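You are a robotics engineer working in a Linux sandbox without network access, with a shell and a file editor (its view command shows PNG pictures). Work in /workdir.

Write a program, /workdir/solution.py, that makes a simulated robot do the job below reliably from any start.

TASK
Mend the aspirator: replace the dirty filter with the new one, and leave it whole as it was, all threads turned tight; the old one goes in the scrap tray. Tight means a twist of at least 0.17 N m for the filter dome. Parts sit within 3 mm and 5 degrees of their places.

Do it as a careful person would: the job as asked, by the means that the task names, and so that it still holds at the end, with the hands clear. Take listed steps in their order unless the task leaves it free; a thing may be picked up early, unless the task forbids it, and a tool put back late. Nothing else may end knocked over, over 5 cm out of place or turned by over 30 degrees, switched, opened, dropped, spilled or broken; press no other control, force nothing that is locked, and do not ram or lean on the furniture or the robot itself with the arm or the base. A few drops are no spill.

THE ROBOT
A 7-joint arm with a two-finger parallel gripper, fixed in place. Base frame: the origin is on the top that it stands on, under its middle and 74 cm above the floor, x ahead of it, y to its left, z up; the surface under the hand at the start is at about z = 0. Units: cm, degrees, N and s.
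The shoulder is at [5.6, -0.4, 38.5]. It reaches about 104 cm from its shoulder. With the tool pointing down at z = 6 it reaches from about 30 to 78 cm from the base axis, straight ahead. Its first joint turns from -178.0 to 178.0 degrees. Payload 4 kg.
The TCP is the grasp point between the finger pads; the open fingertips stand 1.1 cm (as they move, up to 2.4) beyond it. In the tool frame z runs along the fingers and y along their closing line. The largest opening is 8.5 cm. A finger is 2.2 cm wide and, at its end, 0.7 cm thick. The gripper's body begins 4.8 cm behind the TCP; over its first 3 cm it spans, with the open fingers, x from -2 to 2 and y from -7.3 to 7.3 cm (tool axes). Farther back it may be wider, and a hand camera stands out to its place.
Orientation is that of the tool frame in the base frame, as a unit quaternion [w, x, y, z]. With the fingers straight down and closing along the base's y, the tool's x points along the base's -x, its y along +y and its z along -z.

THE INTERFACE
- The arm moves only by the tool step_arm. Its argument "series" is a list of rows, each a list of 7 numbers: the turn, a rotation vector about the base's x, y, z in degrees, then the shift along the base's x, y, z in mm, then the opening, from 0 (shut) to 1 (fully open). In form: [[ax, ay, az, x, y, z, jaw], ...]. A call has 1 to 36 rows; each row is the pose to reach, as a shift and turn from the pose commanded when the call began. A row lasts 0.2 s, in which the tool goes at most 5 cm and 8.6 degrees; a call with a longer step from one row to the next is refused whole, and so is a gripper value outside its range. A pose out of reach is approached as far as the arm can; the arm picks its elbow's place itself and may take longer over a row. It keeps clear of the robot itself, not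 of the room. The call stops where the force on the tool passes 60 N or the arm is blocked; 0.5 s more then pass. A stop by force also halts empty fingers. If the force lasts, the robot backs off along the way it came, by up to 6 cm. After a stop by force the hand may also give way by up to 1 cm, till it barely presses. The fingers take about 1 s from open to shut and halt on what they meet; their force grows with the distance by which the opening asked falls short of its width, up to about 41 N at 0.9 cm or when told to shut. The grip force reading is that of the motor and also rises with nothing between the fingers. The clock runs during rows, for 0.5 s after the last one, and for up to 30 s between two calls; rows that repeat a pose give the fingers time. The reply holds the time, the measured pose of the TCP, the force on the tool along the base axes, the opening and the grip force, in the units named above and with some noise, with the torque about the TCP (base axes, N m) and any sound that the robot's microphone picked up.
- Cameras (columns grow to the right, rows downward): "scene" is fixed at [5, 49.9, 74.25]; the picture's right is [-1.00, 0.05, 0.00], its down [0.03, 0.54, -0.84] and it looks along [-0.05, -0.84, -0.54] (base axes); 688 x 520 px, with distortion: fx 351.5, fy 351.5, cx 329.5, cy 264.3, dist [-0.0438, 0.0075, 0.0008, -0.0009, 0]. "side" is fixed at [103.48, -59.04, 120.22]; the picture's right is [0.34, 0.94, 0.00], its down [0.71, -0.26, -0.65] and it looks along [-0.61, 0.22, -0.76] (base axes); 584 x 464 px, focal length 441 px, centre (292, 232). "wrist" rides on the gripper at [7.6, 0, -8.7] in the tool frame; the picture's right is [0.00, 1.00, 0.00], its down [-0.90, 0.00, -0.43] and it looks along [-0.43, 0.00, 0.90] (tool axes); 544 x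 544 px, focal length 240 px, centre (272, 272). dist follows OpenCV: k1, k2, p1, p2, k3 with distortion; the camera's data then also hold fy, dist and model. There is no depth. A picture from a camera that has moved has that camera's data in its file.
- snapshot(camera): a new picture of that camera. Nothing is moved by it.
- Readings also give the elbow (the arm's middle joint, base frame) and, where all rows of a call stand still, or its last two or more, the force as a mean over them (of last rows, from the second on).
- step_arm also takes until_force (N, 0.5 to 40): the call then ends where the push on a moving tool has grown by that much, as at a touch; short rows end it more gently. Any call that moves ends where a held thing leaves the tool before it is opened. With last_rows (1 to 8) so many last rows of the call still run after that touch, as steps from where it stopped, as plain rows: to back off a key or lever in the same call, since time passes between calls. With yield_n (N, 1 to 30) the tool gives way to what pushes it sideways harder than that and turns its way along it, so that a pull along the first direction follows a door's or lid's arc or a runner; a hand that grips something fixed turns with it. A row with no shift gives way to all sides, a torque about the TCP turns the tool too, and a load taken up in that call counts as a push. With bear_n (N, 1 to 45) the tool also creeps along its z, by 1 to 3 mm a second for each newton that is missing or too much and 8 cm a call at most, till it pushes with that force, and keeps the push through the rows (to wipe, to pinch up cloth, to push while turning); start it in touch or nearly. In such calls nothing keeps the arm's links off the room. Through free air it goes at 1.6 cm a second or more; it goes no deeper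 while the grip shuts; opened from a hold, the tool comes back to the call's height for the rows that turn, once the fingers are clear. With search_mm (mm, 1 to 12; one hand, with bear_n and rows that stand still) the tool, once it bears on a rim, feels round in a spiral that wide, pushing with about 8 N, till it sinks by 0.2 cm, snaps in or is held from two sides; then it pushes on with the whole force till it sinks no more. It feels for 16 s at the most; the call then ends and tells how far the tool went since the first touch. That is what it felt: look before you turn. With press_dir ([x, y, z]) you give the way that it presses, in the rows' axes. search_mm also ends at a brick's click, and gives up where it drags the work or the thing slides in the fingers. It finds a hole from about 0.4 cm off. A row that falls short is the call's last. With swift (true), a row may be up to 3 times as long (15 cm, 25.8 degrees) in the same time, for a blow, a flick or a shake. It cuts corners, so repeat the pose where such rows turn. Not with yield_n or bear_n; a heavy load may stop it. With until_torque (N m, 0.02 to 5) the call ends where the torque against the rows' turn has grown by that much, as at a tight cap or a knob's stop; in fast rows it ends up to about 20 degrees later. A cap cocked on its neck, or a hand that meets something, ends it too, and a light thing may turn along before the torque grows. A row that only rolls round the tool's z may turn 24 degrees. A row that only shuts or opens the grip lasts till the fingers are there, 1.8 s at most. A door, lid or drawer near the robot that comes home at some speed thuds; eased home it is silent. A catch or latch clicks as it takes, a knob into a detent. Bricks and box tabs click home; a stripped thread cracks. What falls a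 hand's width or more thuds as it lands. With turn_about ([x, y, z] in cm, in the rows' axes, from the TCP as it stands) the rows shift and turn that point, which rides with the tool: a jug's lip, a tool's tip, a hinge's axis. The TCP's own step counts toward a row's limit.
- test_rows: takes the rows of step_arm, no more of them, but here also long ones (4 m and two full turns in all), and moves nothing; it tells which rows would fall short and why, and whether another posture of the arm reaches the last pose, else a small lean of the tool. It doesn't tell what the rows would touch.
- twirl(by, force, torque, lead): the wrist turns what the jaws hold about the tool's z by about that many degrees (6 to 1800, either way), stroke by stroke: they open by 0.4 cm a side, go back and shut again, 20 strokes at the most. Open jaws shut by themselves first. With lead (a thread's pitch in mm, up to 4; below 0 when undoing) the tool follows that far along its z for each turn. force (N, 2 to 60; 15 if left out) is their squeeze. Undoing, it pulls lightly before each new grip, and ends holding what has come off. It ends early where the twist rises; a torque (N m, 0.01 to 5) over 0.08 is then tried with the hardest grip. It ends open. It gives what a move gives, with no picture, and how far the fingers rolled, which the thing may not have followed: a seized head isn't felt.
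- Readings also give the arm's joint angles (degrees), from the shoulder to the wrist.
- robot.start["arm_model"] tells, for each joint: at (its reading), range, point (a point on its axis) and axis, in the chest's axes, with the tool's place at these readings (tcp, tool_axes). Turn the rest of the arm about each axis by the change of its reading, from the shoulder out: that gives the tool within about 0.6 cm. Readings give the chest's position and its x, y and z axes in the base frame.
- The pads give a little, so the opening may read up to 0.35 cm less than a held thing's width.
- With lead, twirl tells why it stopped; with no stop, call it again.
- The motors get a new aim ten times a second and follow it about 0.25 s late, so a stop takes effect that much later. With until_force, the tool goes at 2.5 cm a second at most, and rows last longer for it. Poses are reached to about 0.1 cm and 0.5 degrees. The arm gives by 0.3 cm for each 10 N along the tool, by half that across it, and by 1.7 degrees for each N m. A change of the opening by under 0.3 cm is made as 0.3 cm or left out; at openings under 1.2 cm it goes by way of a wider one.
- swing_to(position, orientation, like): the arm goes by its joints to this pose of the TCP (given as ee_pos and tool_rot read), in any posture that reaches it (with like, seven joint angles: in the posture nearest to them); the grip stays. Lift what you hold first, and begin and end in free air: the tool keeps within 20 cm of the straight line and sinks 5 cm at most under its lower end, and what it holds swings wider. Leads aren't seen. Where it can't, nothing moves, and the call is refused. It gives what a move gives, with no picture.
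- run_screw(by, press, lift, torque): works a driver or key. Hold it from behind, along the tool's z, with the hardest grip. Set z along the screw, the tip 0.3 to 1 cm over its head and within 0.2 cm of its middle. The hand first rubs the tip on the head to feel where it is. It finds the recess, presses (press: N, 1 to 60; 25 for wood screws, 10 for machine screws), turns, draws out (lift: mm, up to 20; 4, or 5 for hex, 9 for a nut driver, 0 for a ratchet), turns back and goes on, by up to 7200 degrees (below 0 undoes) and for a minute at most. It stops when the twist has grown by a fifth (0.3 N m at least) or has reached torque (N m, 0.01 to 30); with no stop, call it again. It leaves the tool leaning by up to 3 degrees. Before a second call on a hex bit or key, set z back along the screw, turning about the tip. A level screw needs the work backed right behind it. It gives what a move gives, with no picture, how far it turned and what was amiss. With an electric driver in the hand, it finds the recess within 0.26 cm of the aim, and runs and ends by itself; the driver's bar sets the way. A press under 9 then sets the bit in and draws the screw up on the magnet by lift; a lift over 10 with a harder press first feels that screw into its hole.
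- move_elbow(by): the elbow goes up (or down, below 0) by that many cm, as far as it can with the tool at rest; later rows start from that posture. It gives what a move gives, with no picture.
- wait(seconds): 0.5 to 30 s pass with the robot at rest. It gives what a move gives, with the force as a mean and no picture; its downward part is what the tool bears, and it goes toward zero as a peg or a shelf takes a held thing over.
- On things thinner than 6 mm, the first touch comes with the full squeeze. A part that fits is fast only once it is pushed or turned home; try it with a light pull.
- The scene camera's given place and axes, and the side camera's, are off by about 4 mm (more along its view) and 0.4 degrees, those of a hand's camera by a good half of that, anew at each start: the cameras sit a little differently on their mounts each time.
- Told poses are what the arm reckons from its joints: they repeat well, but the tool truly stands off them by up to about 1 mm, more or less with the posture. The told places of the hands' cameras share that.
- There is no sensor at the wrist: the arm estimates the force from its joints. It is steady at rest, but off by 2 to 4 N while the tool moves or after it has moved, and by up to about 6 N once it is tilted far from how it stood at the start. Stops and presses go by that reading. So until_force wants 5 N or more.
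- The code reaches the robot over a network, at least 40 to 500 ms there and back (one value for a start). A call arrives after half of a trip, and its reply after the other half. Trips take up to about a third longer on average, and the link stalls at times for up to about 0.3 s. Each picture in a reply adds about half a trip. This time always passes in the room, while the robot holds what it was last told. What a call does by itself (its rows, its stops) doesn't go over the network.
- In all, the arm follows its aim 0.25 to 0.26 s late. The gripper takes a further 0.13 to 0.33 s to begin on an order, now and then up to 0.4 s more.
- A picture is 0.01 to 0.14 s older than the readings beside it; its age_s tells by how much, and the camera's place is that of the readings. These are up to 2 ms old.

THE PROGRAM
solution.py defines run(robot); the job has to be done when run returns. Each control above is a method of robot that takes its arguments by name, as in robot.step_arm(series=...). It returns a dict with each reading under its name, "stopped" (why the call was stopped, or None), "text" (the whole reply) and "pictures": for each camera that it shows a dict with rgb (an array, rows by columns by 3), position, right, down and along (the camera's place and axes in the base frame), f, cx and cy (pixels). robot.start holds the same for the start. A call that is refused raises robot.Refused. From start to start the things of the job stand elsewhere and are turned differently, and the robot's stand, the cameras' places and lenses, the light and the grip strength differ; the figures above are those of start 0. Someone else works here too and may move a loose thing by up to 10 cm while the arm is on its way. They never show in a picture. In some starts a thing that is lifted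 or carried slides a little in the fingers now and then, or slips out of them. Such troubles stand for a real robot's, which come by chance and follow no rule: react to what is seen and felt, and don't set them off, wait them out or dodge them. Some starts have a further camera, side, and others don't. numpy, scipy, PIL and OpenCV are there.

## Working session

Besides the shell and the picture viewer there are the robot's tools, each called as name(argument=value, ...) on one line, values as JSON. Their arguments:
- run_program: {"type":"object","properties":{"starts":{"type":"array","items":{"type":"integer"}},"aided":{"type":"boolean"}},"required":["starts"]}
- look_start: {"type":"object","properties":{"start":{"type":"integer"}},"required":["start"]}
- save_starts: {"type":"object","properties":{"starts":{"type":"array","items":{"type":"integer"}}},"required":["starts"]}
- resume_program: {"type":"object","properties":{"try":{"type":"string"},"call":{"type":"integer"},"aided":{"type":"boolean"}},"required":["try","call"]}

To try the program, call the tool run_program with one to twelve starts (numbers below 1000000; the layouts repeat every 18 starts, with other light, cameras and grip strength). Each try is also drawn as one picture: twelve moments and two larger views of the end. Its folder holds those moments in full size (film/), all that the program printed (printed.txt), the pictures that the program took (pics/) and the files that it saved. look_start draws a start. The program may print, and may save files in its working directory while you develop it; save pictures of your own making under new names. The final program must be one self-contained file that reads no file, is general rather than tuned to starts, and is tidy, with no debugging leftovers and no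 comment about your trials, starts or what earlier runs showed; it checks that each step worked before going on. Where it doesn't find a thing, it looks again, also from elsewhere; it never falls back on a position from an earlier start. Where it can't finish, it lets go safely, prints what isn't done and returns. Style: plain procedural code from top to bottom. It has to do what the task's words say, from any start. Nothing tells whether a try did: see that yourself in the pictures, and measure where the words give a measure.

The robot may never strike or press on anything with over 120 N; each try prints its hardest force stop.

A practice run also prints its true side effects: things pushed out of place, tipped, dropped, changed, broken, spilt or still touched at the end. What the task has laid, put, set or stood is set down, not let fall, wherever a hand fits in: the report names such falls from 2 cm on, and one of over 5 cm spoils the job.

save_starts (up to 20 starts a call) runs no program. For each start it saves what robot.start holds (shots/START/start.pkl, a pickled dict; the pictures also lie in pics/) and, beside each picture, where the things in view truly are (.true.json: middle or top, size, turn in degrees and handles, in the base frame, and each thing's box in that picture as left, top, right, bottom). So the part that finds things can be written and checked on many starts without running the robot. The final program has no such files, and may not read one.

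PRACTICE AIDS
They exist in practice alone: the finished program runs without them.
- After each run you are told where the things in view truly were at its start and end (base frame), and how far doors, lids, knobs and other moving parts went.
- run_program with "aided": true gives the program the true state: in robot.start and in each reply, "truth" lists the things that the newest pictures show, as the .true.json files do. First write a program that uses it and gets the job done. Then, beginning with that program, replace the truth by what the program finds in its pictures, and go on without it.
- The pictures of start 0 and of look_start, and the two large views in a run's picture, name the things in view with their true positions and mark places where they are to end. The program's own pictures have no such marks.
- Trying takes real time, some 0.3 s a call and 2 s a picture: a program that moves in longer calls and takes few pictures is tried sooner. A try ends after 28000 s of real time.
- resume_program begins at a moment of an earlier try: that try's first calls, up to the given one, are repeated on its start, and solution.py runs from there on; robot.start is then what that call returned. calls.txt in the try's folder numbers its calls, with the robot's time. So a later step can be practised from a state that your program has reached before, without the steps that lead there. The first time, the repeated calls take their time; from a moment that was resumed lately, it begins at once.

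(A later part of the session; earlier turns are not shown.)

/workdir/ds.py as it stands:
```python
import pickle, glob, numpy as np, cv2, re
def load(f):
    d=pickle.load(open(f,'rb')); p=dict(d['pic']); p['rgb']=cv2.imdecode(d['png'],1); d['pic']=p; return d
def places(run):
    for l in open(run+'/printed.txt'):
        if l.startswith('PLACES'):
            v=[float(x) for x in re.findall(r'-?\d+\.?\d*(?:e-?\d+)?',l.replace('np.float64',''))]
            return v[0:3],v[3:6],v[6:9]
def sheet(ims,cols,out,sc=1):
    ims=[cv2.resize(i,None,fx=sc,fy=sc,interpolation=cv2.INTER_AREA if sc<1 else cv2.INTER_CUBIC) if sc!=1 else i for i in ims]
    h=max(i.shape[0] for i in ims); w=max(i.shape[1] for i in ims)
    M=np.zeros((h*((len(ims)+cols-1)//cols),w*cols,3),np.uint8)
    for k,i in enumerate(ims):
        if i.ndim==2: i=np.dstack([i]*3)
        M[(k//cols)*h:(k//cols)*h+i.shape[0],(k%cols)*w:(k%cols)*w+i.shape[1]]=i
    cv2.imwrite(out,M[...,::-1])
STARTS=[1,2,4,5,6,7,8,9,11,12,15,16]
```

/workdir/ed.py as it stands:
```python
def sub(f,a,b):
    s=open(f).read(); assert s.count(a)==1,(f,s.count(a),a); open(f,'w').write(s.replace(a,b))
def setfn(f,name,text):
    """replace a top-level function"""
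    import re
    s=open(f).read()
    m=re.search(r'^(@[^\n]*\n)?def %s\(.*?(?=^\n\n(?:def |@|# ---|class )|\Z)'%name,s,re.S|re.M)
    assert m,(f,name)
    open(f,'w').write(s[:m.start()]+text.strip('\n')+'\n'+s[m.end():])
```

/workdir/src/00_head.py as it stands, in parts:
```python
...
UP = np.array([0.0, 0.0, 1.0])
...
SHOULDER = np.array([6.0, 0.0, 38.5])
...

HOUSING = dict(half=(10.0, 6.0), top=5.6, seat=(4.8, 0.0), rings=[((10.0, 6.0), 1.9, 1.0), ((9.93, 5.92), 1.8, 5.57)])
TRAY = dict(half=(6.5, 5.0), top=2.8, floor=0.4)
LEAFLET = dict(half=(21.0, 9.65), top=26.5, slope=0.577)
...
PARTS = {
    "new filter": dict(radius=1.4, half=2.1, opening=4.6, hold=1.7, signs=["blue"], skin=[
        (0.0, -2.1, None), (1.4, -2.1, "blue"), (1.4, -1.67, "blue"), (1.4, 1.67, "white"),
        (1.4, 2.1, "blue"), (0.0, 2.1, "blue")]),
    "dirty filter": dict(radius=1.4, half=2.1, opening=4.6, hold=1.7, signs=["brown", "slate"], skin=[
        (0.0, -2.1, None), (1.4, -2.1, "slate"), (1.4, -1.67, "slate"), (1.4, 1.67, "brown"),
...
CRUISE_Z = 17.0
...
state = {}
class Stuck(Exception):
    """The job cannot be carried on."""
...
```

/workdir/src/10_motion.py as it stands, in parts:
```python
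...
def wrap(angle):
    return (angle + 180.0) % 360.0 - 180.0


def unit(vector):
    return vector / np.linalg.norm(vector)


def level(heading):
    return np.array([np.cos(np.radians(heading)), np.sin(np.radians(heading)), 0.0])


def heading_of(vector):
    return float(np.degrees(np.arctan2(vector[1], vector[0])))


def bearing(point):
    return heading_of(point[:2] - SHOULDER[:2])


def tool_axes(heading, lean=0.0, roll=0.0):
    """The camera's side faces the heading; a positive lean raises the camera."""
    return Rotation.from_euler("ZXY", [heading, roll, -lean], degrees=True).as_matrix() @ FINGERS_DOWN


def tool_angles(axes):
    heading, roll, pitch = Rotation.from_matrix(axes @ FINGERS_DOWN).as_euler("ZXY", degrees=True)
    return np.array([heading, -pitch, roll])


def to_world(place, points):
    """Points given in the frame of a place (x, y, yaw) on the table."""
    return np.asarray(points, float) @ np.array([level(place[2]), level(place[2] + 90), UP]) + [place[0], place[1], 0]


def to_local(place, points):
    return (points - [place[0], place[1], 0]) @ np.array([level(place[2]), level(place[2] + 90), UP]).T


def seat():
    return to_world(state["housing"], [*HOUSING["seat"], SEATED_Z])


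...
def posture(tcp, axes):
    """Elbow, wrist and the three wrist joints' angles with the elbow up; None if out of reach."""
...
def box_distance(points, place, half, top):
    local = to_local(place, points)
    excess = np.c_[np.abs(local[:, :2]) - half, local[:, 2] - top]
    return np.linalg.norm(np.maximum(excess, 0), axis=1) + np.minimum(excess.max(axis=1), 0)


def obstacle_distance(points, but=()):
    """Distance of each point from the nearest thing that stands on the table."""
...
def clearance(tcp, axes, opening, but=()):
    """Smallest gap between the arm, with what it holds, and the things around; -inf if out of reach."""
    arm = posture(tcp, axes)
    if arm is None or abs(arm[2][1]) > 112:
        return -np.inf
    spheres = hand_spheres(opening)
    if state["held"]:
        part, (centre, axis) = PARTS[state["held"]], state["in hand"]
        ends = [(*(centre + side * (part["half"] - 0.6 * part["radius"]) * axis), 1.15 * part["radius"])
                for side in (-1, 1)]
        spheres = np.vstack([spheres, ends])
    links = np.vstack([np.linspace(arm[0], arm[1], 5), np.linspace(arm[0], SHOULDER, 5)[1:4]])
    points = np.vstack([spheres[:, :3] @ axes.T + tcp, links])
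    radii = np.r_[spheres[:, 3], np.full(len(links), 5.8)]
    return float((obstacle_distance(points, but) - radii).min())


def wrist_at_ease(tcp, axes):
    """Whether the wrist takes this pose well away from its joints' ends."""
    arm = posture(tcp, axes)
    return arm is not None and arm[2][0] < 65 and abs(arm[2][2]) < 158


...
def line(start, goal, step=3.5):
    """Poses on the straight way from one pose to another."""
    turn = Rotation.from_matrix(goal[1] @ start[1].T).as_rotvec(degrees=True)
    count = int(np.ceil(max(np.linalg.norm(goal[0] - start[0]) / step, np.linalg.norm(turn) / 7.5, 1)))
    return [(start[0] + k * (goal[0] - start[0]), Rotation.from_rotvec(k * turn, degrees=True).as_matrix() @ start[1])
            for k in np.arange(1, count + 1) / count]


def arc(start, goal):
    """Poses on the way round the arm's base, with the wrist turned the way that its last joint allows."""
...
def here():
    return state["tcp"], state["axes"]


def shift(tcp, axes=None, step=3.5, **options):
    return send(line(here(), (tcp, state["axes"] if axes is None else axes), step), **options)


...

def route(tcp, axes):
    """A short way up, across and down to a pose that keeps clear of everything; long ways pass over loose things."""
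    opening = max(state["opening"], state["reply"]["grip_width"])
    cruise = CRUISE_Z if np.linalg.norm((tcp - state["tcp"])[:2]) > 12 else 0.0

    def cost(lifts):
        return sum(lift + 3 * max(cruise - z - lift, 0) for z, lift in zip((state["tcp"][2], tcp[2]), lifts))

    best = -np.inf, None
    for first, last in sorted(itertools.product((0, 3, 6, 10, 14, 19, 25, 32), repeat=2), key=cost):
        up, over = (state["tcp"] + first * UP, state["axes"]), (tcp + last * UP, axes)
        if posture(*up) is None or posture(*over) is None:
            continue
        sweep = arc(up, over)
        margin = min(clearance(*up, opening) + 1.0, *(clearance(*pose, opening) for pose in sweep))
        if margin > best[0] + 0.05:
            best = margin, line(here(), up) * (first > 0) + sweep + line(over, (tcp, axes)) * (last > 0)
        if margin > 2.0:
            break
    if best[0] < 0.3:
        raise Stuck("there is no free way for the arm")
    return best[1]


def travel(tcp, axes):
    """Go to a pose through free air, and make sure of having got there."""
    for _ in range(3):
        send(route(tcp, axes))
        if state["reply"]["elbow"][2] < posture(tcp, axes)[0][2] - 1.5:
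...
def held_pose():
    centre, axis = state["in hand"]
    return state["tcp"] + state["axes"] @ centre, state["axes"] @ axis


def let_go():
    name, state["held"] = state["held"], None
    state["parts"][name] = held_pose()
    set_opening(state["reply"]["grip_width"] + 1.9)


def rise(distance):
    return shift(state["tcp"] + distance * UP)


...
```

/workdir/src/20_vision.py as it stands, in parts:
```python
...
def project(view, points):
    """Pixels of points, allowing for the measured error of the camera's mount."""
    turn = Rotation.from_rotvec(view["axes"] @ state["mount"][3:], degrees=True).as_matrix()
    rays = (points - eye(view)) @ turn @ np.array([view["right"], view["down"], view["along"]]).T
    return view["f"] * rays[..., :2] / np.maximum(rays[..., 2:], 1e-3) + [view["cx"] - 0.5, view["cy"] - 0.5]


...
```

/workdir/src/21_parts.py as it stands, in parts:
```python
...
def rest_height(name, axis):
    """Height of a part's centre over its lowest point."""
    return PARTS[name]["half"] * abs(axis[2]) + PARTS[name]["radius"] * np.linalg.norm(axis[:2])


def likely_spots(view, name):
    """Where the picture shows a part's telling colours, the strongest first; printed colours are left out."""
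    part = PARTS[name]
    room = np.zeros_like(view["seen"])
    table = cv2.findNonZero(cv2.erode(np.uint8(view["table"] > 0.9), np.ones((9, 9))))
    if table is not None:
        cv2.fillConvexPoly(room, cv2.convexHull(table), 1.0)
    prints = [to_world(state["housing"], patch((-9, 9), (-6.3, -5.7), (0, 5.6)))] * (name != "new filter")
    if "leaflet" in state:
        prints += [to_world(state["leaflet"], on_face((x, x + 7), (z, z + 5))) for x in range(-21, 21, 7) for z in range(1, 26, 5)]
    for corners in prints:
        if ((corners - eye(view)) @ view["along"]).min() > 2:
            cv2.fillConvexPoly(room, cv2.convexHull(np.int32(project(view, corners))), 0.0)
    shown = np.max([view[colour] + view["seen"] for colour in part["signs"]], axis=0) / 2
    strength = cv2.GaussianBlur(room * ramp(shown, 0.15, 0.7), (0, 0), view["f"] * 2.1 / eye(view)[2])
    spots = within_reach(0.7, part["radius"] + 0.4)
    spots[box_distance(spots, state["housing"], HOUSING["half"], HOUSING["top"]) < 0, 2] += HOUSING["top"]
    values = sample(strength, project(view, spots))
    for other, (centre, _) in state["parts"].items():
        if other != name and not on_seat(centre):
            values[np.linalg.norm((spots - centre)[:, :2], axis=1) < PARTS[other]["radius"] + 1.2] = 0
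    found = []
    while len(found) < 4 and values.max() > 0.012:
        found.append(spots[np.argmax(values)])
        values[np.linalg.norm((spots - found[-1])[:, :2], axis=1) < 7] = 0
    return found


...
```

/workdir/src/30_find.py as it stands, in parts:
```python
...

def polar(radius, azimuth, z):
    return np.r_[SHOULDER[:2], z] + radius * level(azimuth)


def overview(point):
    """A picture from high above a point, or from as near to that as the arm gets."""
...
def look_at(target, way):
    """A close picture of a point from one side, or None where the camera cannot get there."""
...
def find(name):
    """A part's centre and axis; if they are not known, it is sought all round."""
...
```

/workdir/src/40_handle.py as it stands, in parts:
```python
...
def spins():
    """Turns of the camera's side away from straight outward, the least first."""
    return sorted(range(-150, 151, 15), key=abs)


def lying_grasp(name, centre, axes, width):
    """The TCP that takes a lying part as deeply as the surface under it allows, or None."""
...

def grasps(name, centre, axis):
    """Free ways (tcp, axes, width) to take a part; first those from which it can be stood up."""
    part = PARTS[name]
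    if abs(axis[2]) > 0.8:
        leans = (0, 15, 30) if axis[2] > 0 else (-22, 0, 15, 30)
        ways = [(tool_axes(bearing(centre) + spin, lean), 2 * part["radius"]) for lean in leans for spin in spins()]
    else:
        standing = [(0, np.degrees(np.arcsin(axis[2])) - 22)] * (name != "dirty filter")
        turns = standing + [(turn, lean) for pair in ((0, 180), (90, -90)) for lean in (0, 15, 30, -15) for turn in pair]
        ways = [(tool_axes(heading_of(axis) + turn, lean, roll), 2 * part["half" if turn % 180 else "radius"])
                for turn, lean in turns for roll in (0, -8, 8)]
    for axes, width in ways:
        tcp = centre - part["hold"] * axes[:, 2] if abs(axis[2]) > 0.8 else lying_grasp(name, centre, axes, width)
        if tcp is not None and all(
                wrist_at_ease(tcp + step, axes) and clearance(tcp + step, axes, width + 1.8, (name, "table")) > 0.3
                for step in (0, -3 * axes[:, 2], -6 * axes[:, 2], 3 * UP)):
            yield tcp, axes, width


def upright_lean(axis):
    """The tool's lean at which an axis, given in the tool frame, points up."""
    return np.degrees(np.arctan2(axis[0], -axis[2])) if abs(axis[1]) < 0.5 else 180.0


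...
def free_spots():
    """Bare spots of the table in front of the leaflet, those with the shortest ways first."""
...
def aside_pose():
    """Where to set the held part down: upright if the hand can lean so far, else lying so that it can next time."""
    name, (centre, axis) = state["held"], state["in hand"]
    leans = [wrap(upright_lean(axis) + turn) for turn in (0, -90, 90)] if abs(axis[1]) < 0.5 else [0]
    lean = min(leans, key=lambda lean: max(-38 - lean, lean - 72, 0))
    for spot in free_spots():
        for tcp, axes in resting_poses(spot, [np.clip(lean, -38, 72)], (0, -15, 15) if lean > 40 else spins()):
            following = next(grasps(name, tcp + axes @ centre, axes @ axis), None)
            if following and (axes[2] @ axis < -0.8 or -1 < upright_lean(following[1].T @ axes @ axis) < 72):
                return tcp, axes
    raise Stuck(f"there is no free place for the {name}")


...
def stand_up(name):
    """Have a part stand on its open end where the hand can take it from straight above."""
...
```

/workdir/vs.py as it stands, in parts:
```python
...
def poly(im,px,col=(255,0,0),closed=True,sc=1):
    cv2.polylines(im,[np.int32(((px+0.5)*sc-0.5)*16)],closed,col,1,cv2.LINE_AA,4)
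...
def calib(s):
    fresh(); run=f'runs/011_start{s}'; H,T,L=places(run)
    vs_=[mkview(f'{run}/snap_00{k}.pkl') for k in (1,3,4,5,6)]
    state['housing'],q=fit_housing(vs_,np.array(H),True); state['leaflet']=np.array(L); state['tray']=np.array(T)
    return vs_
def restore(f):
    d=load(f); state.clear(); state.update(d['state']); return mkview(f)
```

```bash
cd /workdir && cat > t12.py <<'E'
from vs import *
import time
def dbg(tcp,axes):
    opening=max(state["opening"], state["reply"]["grip_width"])
    print('from',state['tcp'].round(1),tool_angles(state['axes']).round(),'bearing',round(bearing(state['tcp'])),'to',tcp.round(1),tool_angles(axes).round(),round(bearing(tcp)))
    for first,last in ((0,0),(3,3),(6,6),(10,10),(14,14),(19,19),(25,25)):
        up, over = (state["tcp"] + first * UP, state["axes"]), (tcp + last * UP, axes)
        if posture(*up) is None or posture(*over) is None: print(first,last,'oor',posture(*up) is None); continue
        sw=arc(up,over)
        print(first,last,np.round([clearance(*p,opening) for p in [up]+sw],1))
        print('    bend',np.round([ (posture(*p) or [0,0,[0,999]])[2][1] for p in [up]+sw]).astype(int))
v=restore('runs/017_start0/snap_030.pkl')
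state['reply']={'grip_width':8.5,'joint angles':[0]*6+[wrap(tool_angles(state['axes'])[0]-bearing(state['tcp']))]}
c,a=np.array([72.02, -8.63, 1.37]), np.array([-0.13, -0.99, -0.04])
state['parts']['new filter']=(c,a)
tcp,axes,w=next(grasps('new filter',c,a)); state['opening']=4.6
dbg(tcp-6*axes[:,2],axes)
v=restore('runs/017_start2/snap_012.pkl')
state['tcp']=state['tcp']+3*UP
state['reply']={'grip_width':2.75,'joint angles':[0]*6+[wrap(tool_angles(state['axes'])[0]-bearing(state['tcp']))]}
t=np.array([46.51, 29.88, 2.78+4])
dbg(t,tool_axes(bearing(t),68))
E
python t12.py; grep -o "joint angles[^|]*" runs/017_start2/log.txt | sed -n '14,19p'; grep "^88 " runs/017_start0/log.txt | grep -o "joint angles[^|]*"
```

```text
from [69.9 -7.6 10.1] [ 68. -12.   0.] bearing -7 to [ 71.6 -11.7   8.2] [-97. -24.   0.] -10
0 0 [ 3.4  3.2  3.2  3.1  3.4  3.6  3.7 -inf -inf -inf -inf -inf -inf -inf
 -inf -inf -inf -inf -inf -inf  1.9  2.   2.1  2.3]
    bend [ 68  71  75  79  83  87  92 999 999 999 999 999 999 999 999 999 999 999
 999 999  88  82  77  71]
3 3 [ 5.2  5.2  5.1  5.   4.9  4.8  4.7 -inf -inf -inf -inf -inf -inf -inf
 -inf -inf -inf -inf -inf -inf  4.7  4.7  4.7  4.7]
    bend [ 70  74  78  81  85  90  94 999 999 999 999 999 999 999 999 999 999 999
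 999 999  90  85  79  73]
6 6 [ 8.2  8.2  8.1  8.   7.9  7.8  7.7 -inf -inf -inf -inf -inf -inf -inf
 -inf -inf -inf -inf -inf -inf  7.6  7.6  7.6  7.6]
    bend [ 74  77  81  85  89  93  98 999 999 999 999 999 999 999 999 999 999 999
 999 999  93  87  82  76]
10 10 [12.  11.7 11.4 11.3 11.1 10.9 -inf -inf -inf -inf -inf -inf -inf -inf
 -inf -inf -inf -inf -inf -inf  8.9  9.5 10.1 10.3]
    bend [ 78  82  85  89  94  98 999 999 999 999 999 999 999 999 999 999 999 999
 999 999  98  91  86  80]
14 14 [12.4 12.  11.6 11.3 11.1 -inf -inf -inf -inf -inf -inf -inf -inf -inf
 -inf -inf -inf -inf -inf -inf -inf  9.8 10.4 10.9]
    bend [ 83  87  91  95 100 999 999 999 999 999 999 999 999 999 999 999 999 999
 999 999 999  97  90  84]
19 19 [12.6 12.2 11.7 11.3 -inf -inf -inf -inf -inf -inf -inf -inf -inf -inf
 -inf -inf -inf -inf -inf -inf -inf -inf 10.6 11.2]
    bend [ 91  95  99 104 999 999 999 999 999 999 999 999 999 999 999 999 999 999
 999 999 999 999  97  91]
25 25 [12.5 11.9 -inf -inf -inf -inf -inf -inf -inf -inf -inf -inf -inf -inf
 -inf -inf -inf -inf -inf -inf -inf -inf -inf 11.2]
    bend [102 107 999 999 999 999 999 999 999 999 999 999 999 999 999 999 999 999
 999 999 999 999 999 101]
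from [31.4 22.5  6.2] [-62. -40.  -8.] bearing 42 to [46.5 29.9  6.8] [36. 68.  0.] 36
0 0 [1.9 1.9 2.  2.1 2.  1.9 1.8 1.7 1.6 1.5 1.5 1.4 1.4 1.5 1.5 1.6 1.6 1.7
 1.9 2.  2.2 1.9]
    bend [  43   40   38   36   34   32   30   27   25   22   20   19   20  -25
  -32  -41  -52  -64  -76  -89 -100 -108]
3 3 [ 4.9  4.9  5.   5.1  5.   4.9  4.8  4.7  4.6  4.5  4.5  4.4  4.4  4.5
  4.5  4.6  4.6  4.7  4.9 -inf -inf  4. ]
    bend [  45   43   41   40   38   36   34   31   29   26   23   21   21  -24
  -30  -38  -48  -60  -73  999  999 -107]
6 6 oor False
10 10 oor False
14 14 oor False
19 19 oor False
25 25 oor False
joint angles: [7.9, 55.7, 4.9, 114.1, -51.7, 49.8, -21.4]
joint angles: [9.8, 61.9, 0.1, 116.3, -60.7, 41.2, -14.5]
joint angles: [9.8, 62.0, 0.1, 116.3, -60.8, 41.2, -14.5]
joint angles: [10.6, 57.3, 1.1, 117.8, -58.5, 43.5, -17.8]
joint angles: [9.7, 62.0, -0.2, 116.3, -60.6, 40.9, -14.6] 
joint angles: [9.7, 62.0, -0.2, 116.3, -60.6, 41.0, -14.6] 
joint angles: [-3.0, 67.1, -4.3, 50.6, 16.4, 67.9, 61.9]
```

```bash
cd /workdir && python - <<'E'
from ed import *
setfn('src/10_motion.py','arc','''
def arc(*stops):
    """Poses on the way round the arm's base, with the wrist turned the way that its last joint allows."""
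    ends = np.array([[bearing(tcp), np.linalg.norm(tcp[:2] - SHOULDER[:2]), tcp[2], *tool_angles(axes)] for tcp, axes in stops])
    ends[:, 3] = wrap(ends[:, 3] - ends[:, 0])
    ends[0, 3] += 360 * round((state["reply"]["joint angles"][6] - ends[0, 3]) / 360)
    poses = []
    for first, last in zip(ends, ends[1:]):
        change = last - first
        length = np.linalg.norm([np.radians(change[0]) * max(first[1], last[1]), change[1], change[2]])
        turn = np.hypot(change[0] + change[3], abs(change[4]) + abs(change[5]))
        count = int(np.ceil(max(length / 3.5, turn / 7.5, 1)))
        for azimuth, radius, z, spin, lean, roll in np.linspace(first, last, count + 1)[1:]:
            poses.append((polar(radius, azimuth, z), tool_axes(azimuth + spin, lean, roll)))
    return poses
''')
setfn('src/10_motion.py','route','''
def route(tcp, axes):
    """A short way up, across and down to a pose that keeps clear of everything; long ways pass over loose things.

    Where the arm cannot go across directly, it goes by way of an upright pose that is easy to reach.
    """
    opening = max(state["opening"], state["reply"]["grip_width"])
    cruise = CRUISE_Z if np.linalg.norm((tcp - state["tcp"])[:2]) > 12 else 0.0
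    azimuth = (bearing(state["tcp"]) + bearing(tcp)) / 2
    detours = [(0, [])] + [(z, [(polar(56, azimuth, z), tool_axes(azimuth))]) for z in (20, 30, 40)]
    lifts = [[(lift + 2 * max(cruise - end[2] - lift, 0), lift) for lift in (0, 3, 6, 10, 14, 19, 25, 32)
              if clearance(end + lift * UP, turn, opening) > -1] for end, turn in (here(), (tcp, axes))]
    best = -np.inf, None
    for (_, first), (_, last), (_, via) in sorted(itertools.product(*lifts, detours), key=lambda way: sum(c for c, _ in way)):
        up, over = (state["tcp"] + first * UP, state["axes"]), (tcp + last * UP, axes)
        sweep = arc(up, *via, over)
        margin = clearance(*up, opening) + 1.0
        for pose in sweep:
            if margin > best[0] + 0.1:
                margin = min(margin, clearance(*pose, opening))
        if margin > best[0] + 0.1:
            best = margin, line(here(), up) * (first > 0) + sweep + line(over, (tcp, axes)) * (last > 0)
        if margin > 2.0:
            break
    if best[0] < 0.3:
        raise Stuck("there is no free way for the arm")
    return best[1]
''')
sub('src/10_motion.py','''    if arm is None or abs(arm[2][1]) > 112:
        return -np.inf''','''    if arm is None or abs(arm[2][1]) > 112 or (arm[2][0] > 75 and abs(arm[2][1]) > 7):
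        return -np.inf''')
sub('src/10_motion.py','arm[2][0] < 65 and abs(arm[2][2]) < 158','arm[2][0] < 65 and arm[2][1] > -102 and abs(arm[2][2]) < 158')
sub('src/30_find.py','''def polar(radius, azimuth, z):
    return np.r_[SHOULDER[:2], z] + radius * level(azimuth)


''','')
sub('src/10_motion.py','''def tool_axes(heading,''','''def polar(radius, azimuth, z):
    return np.r_[SHOULDER[:2], z] + radius * level(azimuth)


def tool_axes(heading,''')
sub('src/40_handle.py','(0, -15, 15) if lean > 40 else spins()','[0] if lean > 40 else spins()')
E
cat ds.py; ls runs/011_start0; ls -d runs/011*
```

```text
import pickle, glob, numpy as np, cv2, re
def load(f):
    d=pickle.load(open(f,'rb')); p=dict(d['pic']); p['rgb']=cv2.imdecode(d['png'],1); d['pic']=p; return d
def places(run):
    for l in open(run+'/printed.txt'):
        if l.startswith('PLACES'):
            v=[float(x) for x in re.findall(r'-?\d+\.?\d*(?:e-?\d+)?',l.replace('np.float64',''))]
            return v[0:3],v[3:6],v[6:9]
def sheet(ims,cols,out,sc=1):
    ims=[cv2.resize(i,None,fx=sc,fy=sc,interpolation=cv2.INTER_AREA if sc<1 else cv2.INTER_CUBIC) if sc!=1 else i for i in ims]
    h=max(i.shape[0] for i in ims); w=max(i.shape[1] for i in ims)
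    M=np.zeros((h*((len(ims)+cols-1)//cols),w*cols,3),np.uint8)
    for k,i in enumerate(ims):
        if i.ndim==2: i=np.dstack([i]*3)
        M[(k//cols)*h:(k//cols)*h+i.shape[0],(k%cols)*w:(k%cols)*w+i.shape[1]]=i
    cv2.imwrite(out,M[...,::-1])
STARTS=[1,2,4,5,6,7,8,9,11,12,15,16]
runs/011_start1
runs/011_start11
runs/011_start12
runs/011_start15
runs/011_start16
runs/011_start2
runs/011_start4
runs/011_start5
runs/011_start6
runs/011_start7
runs/011_start8
runs/011_start9ls: cannot access 'runs/011_start0': No such file or directory
```

```bash
cd /workdir && cat > mc.py <<'E'
from vs import *
import sys,time,collections
G=globals()
cnt=collections.Counter()
def fsend(poses,**k):
    for p in poses:
        cnt['rows']+=1
    state['tcp'],state['axes']=poses[-1]
    state['reply']={'grip_width':2*PARTS[state['held']]['radius'] if state['held'] else state['opening'],'joint angles':[0]*6+[wrap(tool_angles(state['axes'])[0]-bearing(state['tcp']))],'elbow':[0,0,999],'stopped':None,'text':''}
    return state['reply']
G['send']=fsend
G['look']=lambda: {'x':1}
G['check_hold']=lambda v: False
def fhover(name):
    centre,axis=find(name); grasp=next(grasps(name,centre,axis),None)
    if grasp is None: raise Stuck('no grasp')
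    tcp,axes,width=grasp; state['opening']=min(width+1.8,8.5); travel(tcp-6*axes[:,2],axes); return grasp,None
def ftake(name):
    (tcp,axes,width),_=fhover(name); shift(tcp,axes); c,a=state['parts'][name]; cnt['takes']+=1; state['takes']+=1
    cl=axes[:,1]; a=unit(a-(a@cl)*cl) if abs(a@cl)<0.7 else cl*np.sign(a@cl)
    state.update({'held':name,'in hand':(axes.T@(c-tcp),axes.T@a)}); fsend([here()])
G['take']=ftake
def fset(tcp):
    shift(tcp); name=state['held']; let_go(); c,a=state['parts'][name]
    if abs(a[2])>0.8: a=UP*np.sign(a[2])
    else: a=unit(a*[1,1,0])
    state['parts'][name]=(np.r_[c[:2],rest_height(name,a)],a); rise(7)
G['set_down']=fset
rng=np.random.default_rng(int(sys.argv[1])); name=sys.argv[2]; N=int(sys.argv[3])
for s in STARTS:
    ov=calib(s); base=dict(state); bad=[]; t0=time.time(); tk=[]
    for i in range(N):
        state.clear(); state.update(base); state['parts']={'filter dome':(seat(),UP)} if name!='filter dome' else {'new filter':(seat(),UP)}
        state.update(opening=8.5,overview=ov[0],takes=0); fsend([(ov[0]['tcp'],ov[0]['axes'])])
        while True:
            p=to_world(state['housing'],[rng.uniform(-34,26),rng.uniform(-26,16),0]); a=level(rng.uniform(0,360))
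            if rng.random()<0.15: a=UP*rng.choice([-1,1])
            p[2]=rest_height(name,a)
            r=np.linalg.norm(p[:2]-SHOULDER[:2])
            if obstacle_distance(np.array([p+a*PARTS[name]['half']*.6,p-a*PARTS[name]['half']*.6]),('table',)).min()>PARTS[name]['radius']+0.3 and 28<r<84: break
        stage='look'
        try:
            if look_at(p,UP) is None: raise Stuck('no look')
            way=level(heading_of(a) if abs(a[2])<0.8 else bearing(p)+90)
            n=sum(look_at(p,unit(UP+sd*way)) is not None for sd in (-.6,.6)); cnt['views%d'%n]+=1
            state['parts'][name]=(p,a); stage='stand'
            stand_up(name); stage='final'; ftake(name); rise(3); travel(seat()+6.5*UP,tool_axes(bearing(seat())))
            tk.append(state['takes'])
        except Stuck as e:
            bad.append((stage,str(e)[:22],state['takes'],to_local(state['housing'],p[None])[0,:2].round().tolist(),round(r),round(wrap(heading_of(a)-state['housing'][2])),round(wrap(heading_of(a)-bearing(p))),int(a[2])))
    print(s,'t%.0f'%(time.time()-t0),np.bincount(tk),flush=True)
    for b in bad: print('    ',b)
print(cnt)
E
timeout 550 python mc.py 0 "new filter" 15
```

```text
Traceback (most recent call last):
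  File "/workdir/mc.py", line 43, in <module>
    if look_at(p,UP) is None: raise Stuck('no look')
       ~~~~~~~^^^^^^
  File "<string>", line 669, in look_at
  File "<string>", line 297, in travel
  File "<string>", line 220, in send
KeyError: 'robot'
```

```bash
cd /workdir && sed -i 's/^G=globals()/import vs; G=vars(vs)/' mc.py && timeout 570 python mc.py 0 "new filter" 15
```

```text
1 t2 [0 2 8 5]
2 t3 [0 1 7 6]
     ('stand', 'no grasp', 0, [19.0, -5.0], 76, 32, 60, 0)
4 t3 [0 0 8 6]
     ('stand', 'no grasp', 0, [18.0, -2.0], 41, 23, 178, 0)
5 t3 [0 0 6 7]
     ('stand', 'no grasp', 0, [19.0, 7.0], 33, 79, -147, 0)
     ('stand', 'there is no free way f', 1, [-29.0, -11.0], 82, 66, -145, 0)
6 t4 [0 1 7 6]
     ('stand', 'there is no free place', 1, [19.0, 14.0], 67, -138, -111, -1)
7 t3 [0 1 8 6]
8 t3 [0 1 9 5]
9 t3 [ 0  0 11  4]
11 t3 [0 3 6 6]
12 t4 [0 0 5 9]
     ('stand', 'there is no free place', 1, [-2.0, 8.0], 51, 98, 108, -1)
15 t3 [0 2 6 7]
16 t3 [0 1 6 7]
     ('stand', 'no grasp', 0, [-13.0, 3.0], 62, -131, 24, 0)
Counter({'rows': 19937, 'takes': 411, 'views2': 139, 'views1': 41})
```

```bash
cd /workdir && cat > t13.py <<'E'
from vs import *
ims=[]
for k in (3,28,29,36):
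    v=restore('runs/016_start1/snap_%03d.pkl'%k)
    if k==3: 
        d=load('runs/016_start1/snap_028.pkl'); state.update(d['state'])
    sc=2; im=cv2.resize(v['rgb'],None,fx=sc,fy=sc,interpolation=cv2.INTER_CUBIC)
    ring=np.array([level(t) for t in range(0,360,10)])
    for c,r,z in (((-5,0),2.4,5.6),((-5,0),2.4,6.4),((4.8,0),2.2,5.6),((4.8,0),2.2,7.0)):
        poly(im,project(v,to_world(state['housing'],ring*r+[*c,z])),sc=sc,col=(255,0,0) if z<6 else (0,0,255))
    u,w=(project(v,to_world(state['housing'],[0,0,5.6]))*sc).astype(int)
    im=cv2.copyMakeBorder(im,300,300,300,300,0); ims.append(im[w+300-240:w+300+240,u+300-280:u+300+280])
sheet(ims,2,'a.png')
E
python t13.py
```

```text
(no output)
```

View /workdir/a.png

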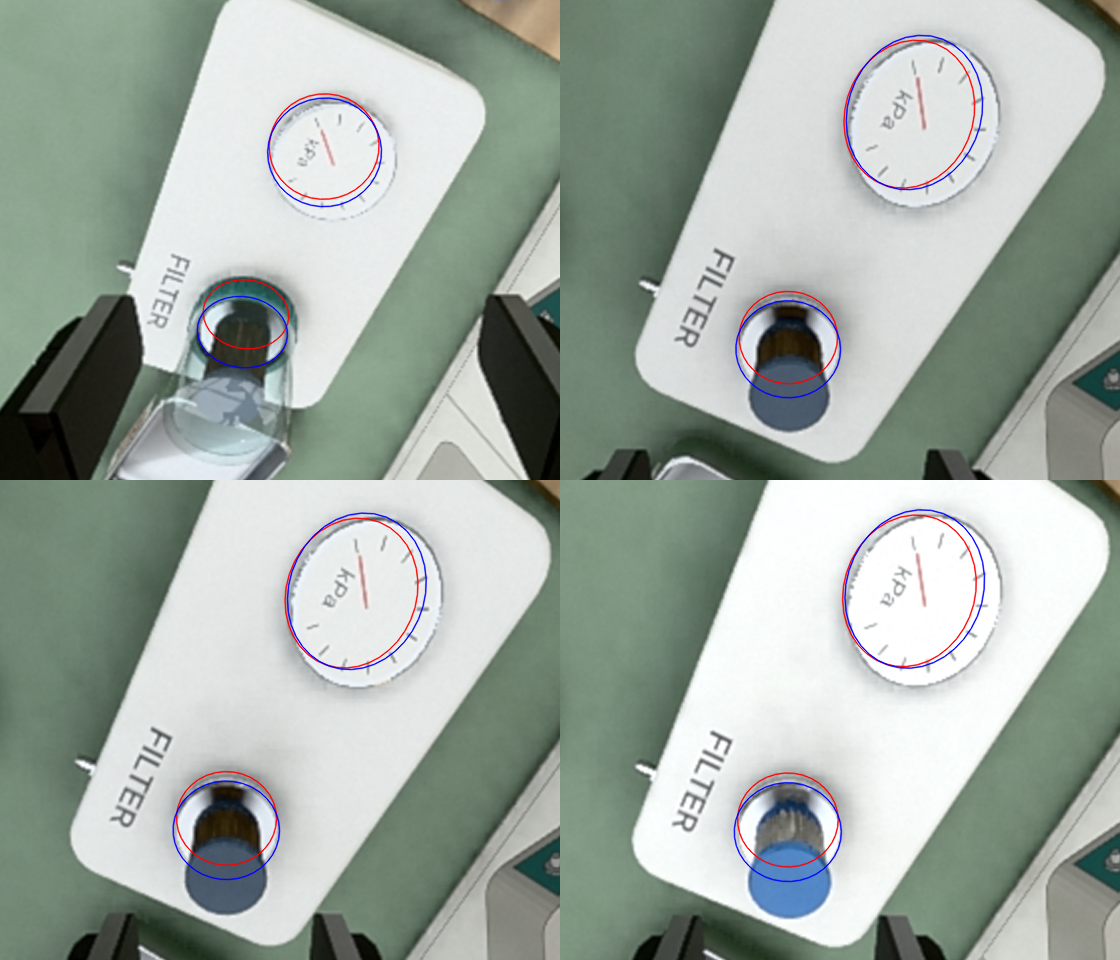

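```bash
cd /workdir && python - <<'E'
from ed import *
sub('src/00_head.py','''HOUSING = dict(half=(10.0, 6.0), top=5.6, seat=(4.8, 0.0), rings=[((10.0, 6.0), 1.9, 1.0), ((9.93, 5.92), 1.8, 5.57)])
''','''# The aspirator's housing: its outline as two rings (half sizes, corner radius, height), and its
# collar, spigot, gauge and hose nipple as drums (x, y, radius, top).
HOUSING = dict(half=(10.0, 6.0), top=5.6, seat=(4.8, 0.0),
               rings=[((10.0, 6.0), 1.9, 1.0), ((9.93, 5.92), 1.8, 5.57)],
               drums=[(4.8, 0.0, 2.3, 7.0), (4.8, 0.0, 0.5, 8.5), (-4.8, 0.3, 2.8, 6.6), (6.3, -6.6, 0.9, 4.0)])
''')
setfn('src/10_motion.py','obstacle_distance','''
def drum_distance(points, centre, axis, radius, half):
    along = (points - centre) @ axis
    return np.maximum(np.abs(along) - half, np.linalg.norm(points - centre - np.outer(along, axis), axis=1) - radius)


def obstacle_distance(points, but=()):
    """Distance of each point from the nearest thing that stands on the table."""
    gaps = [box_distance(points, (0, 0, 0), (17.0, 17.0), 14.0)]
    if "table" not in but:
        gaps.append(points[:, 2] - 0.9)
    if "housing" in state:
        local = to_local(state["housing"], points)
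        gaps.append(box_distance(points, state["housing"], HOUSING["half"], HOUSING["top"]))
        gaps += [drum_distance(local, [x, y, 0], UP, radius, top) for x, y, radius, top in HOUSING["drums"]]
    if "tray" in state:
        wall = box_distance(points * [1, 1, 0], state["tray"], TRAY["half"], np.inf)
        gaps.append(np.hypot(np.maximum(wall, -wall - 0.6).clip(0), (points[:, 2] - TRAY["top"]).clip(0)))
    if "leaflet" in state:
        local = to_local(state["leaflet"], points)
        face = (LEAFLET["slope"] * local[:, 2] - local[:, 1] - LEAFLET["half"][1]) / np.hypot(1, LEAFLET["slope"])
        gaps.append(np.maximum(box_distance(points, state["leaflet"], LEAFLET["half"], LEAFLET["top"]), face) - 0.7)
    for name, (centre, axis) in state["parts"].items():
        if name not in but and name != state["held"]:
            gaps.append(drum_distance(points, centre, axis, PARTS[name]["radius"], PARTS[name]["half"]))
    return np.min(gaps, axis=0)
''')
setfn('src/40_handle.py','grasps','''
def grasps(name, centre, axis):
    """Free ways (tcp, axes, width) to take a part: first those from which it can be stood up, last the skew ones."""
    part, standing = PARTS[name], abs(axis[2]) > 0.8
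    if standing:
        leans = (0, 15, 30) if axis[2] > 0 else (-22, 0, 15, 30)
        ways = [(tool_axes(bearing(centre) + spin, lean), 2 * part["radius"], 0) for lean in leans for spin in spins()]
    else:
        turns = [(0, np.degrees(np.arcsin(axis[2])) - 22)] * (name != "dirty filter")
        turns += [(turn, lean) for pair in ((0, 180), (90, -90)) for lean in (0, 15, 30, -15) for turn in pair]
        ways = ((tool_axes(heading_of(axis) + turn + skew, lean, roll), 2 * part["half" if turn % 180 else "radius"], slide)
                for skews, rolls, slides in (((0,), (0, -8, 8), (0,)), ((0, -18, 18), (0, -10, 10, -20, 20), (0, -1, 1)))
                for turn, lean in turns for skew, roll, slide in itertools.product(skews, rolls, slides)
                if not (slide and turn % 180))
    for axes, width, slide in ways:
        tcp = centre - part["hold"] * axes[:, 2] if standing else lying_grasp(name, centre + slide * axis, axes, width)
        if tcp is not None and all(
                wrist_at_ease(tcp + step, axes) and clearance(tcp + step, axes, width + 1.8, (name, "table")) > 0.2
                for step in (0, -3 * axes[:, 2], -6 * axes[:, 2], 3 * UP)):
            yield tcp, axes, width
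''')
sub('mc.py','''            p[2]=rest_height(name,a)
''','''            p[2]=rest_height(name,a)
            if len(sys.argv)>4: p[:2]=to_world(state['housing'],[rng.uniform(-16,28),rng.uniform(-11,11),0])[:2]
            if box_distance(p[None],state['housing'],HOUSING['half'],99)[0]<-0.5: p[2]+=5.6
            if box_distance(p[None],state['tray'],TRAY['half'],99)[0]<0: p[2]+=0.4
''')
sub('mc.py',".min()>PARTS[name]['radius']+0.3",".min()>min(PARTS[name]['radius'],rest_height(name,a)-abs(a[2])*PARTS[name]['half']*.6)-0.05 and (p[2]>5 or obstacle_distance(np.array([p+a*PARTS[name]['half']*k+(2.6-p[2])*UP for k in (-.6,.6)]),('table',)).min()>PARTS[name]['radius'])")
E
(timeout 570 python mc.py 1 "new filter" 25 near > a.txt &  timeout 570 python mc.py 2 "filter dome" 20 > b.txt; wait); cat a.txt b.txt
```

```text
1 t5 [ 0  1  6 18]
2 t5 [ 0  1  7 16]
     ('stand', 'there is no free place', 1, [20.0, 10.0], 71, 88, 106, -1)
4 t6 [ 0  2  7 15]
     ('stand', 'no grasp', 0, [-11.0, 1.0], 68, -152, 16, 1)
5 t5 [ 0  1 10 13]
     ('stand', 'no grasp', 0, [12.0, 1.0], 41, 59, -166, -1)
6 t5 [ 0  3  4 16]
     ('stand', 'no grasp', 0, [3.0, -8.0], 67, 3, 53, 0)
     ('stand', 'no grasp', 0, [26.0, 4.0], 78, -138, -107, -1)
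7 t5 [ 0  3  4 17]
     ('stand', 'there is no free place', 1, [13.0, -8.0], 72, -141, -100, -1)
8 t5 [ 0  3  6 16]
9 t5 [ 0  2  6 17]
11 t5 [ 0  5  5 15]
12 t5 [ 0  2  7 14]
     ('stand', 'there is no free place', 1, [9.0, -2.0], 64, 98, 116, -1)
     ('stand', 'there is no free place', 1, [13.0, -7.0], 70, 98, 119, -1)
15 t5 [ 0  2  6 17]
16 t5 [ 0  1  7 16]
     ('stand', 'no grasp', 0, [20.0, 5.0], 33, 2, 136, 0)
Counter({'rows': 34656, 'takes': 750, 'views2': 248, 'views1': 51, 'views0': 1})
1 t3 [ 0  4  5 10]
     ('stand', 'there is no free way f', 1, [-21.0, -7.0], 78, -34, 123, 0)
2 t4 [ 0  2 10  8]
4 t5 [ 0  1  5 14]
5 t5 [ 0  1  8 10]
     ('stand', 'no grasp', 0, [-33.0, 11.0], 77, -159, 7, 0)
6 t4 [ 0  1  9 10]
7 t4 [ 0  0 10 10]
8 t5 [ 0  0 11  9]
9 t4 [ 0  1 10  9]
11 t4 [ 0  1  9 10]
12 t4 [ 0  0  5 15]
15 t4 [ 0  0 12  8]
16 t5 [0 2 9 8]
     ('stand', 'there is no free way f', 1, [-32.0, -0.0], 80, 68, -134, 0)
Counter({'rows': 27351, 'takes': 584, 'views2': 193, 'views1': 46, 'views0': 1})
```

```bash
cd /workdir && cat >> mc.py <<'E'
E
python - <<'E'
from ed import *
sub('mc.py','''            bad.append(''','''            if 'free way' in str(e): print('  at',state['tcp'].round(1),round(np.linalg.norm(state['tcp'][:2]-SHOULDER[:2])),(tool_angles(state['axes'])-[bearing(state['tcp']),0,0]).round(),[round(clearance(state['tcp']+l*UP,state['axes'],5.2),1) for l in (0,3,6,10)])
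            if 'free place' in str(e): print('  inhand',state['in hand'][0].round(1),state['in hand'][1].round(2),upright_lean(state['in hand'][1]),len(free_spots()))
            bad.append(''')
E
(timeout 570 python mc.py 1 "new filter" 25 near > a.txt &  timeout 570 python mc.py 2 "filter dome" 20 > b.txt; wait); grep -h "^  [ai]" a.txt b.txt
```

```text
  inhand [0.  0.  1.7] [0. 0. 1.] 180.0 24
  inhand [0.  0.  1.7] [0. 0. 1.] 180.0 44
  inhand [0.  0.  1.7] [0. 0. 1.] 180.0 40
  inhand [0.  0.  1.7] [0. 0. 1.] 180.0 40
  at [ 81.8 -18.3   6.4] 78 [122. -22.   0.] [1.7, 4.7, 7.7, 11.0]
  at [ 74.  -41.8   6.4] 80 [-133.  -22.    0.] [1.7, 4.7, 7.7, 11.7]
```

```bash
cd /workdir && python - <<'E'
from ed import *
sub('src/10_motion.py','''    detours = [(0, [])] + [(z, [(polar(56, azimuth, z), tool_axes(azimuth))]) for z in (20, 30, 40)]
''','''    detours = [(0, [])] + [(z, [(polar(56, azimuth, z), tool_axes(azimuth))]) for z in (20, 30, 40)]
    drawn_in = [(polar(62, bearing(end), CRUISE_Z), turn) for end, turn in (here(), (tcp, axes))]
    detours += [(50, drawn_in[:1] + detours[1][1]), (50, detours[1][1] + drawn_in[1:])]
''')
sub('src/21_parts.py','''def likely_spots(''','''def settled(name, centre, axis):
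    """The pose into which a part tips when it is let go on a level surface."""
    rest = UP * np.sign(axis[2]) if abs(axis[2]) > 0.83 else unit(axis * [1, 1, 0])
    return centre + (rest_height(name, rest) - rest_height(name, axis)) * UP, rest


def likely_spots(''')
sub('src/10_motion.py','state["parts"][name] = held_pose()\n    set_opening','state["parts"][name] = settled(name, *held_pose())\n    set_opening')
sub('src/40_handle.py','''            following = next(grasps(name, tcp + axes @ centre, axes @ axis), None)
            if following and (axes[2] @ axis < -0.8 or -1 < upright_lean(following[1].T @ axes @ axis) < 72):
''','''            rest = settled(name, tcp + axes @ centre, axes @ axis)
            following = next(grasps(name, *rest), None)
            if following and (rest[1][2] < 0 or -1 < upright_lean(following[1].T @ rest[1]) < 72):
''')
E
(timeout 570 python mc.py 1 "new filter" 25 near > a.txt &  timeout 570 python mc.py 2 "filter dome" 25 > b.txt; wait); grep -h "^  " a.txt b.txt;  tail -qn1 a.txt b.txt
```

```text
     ('stand', 'no grasp', 0, [-11.0, 1.0], 68, -152, 16, 1)
     ('stand', 'no grasp', 0, [12.0, 1.0], 41, 59, -166, -1)
     ('stand', 'no grasp', 0, [3.0, -8.0], 67, 3, 53, 0)
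     ('stand', 'no grasp', 0, [26.0, 4.0], 78, -138, -107, -1)
     ('stand', 'no grasp', 0, [20.0, 5.0], 33, 2, 136, 0)
Counter({'rows': 35004, 'takes': 758, 'views2': 248, 'views1': 51, 'views0': 1})
Counter({'rows': 34004, 'takes': 721, 'views2': 234, 'views1': 66})
```

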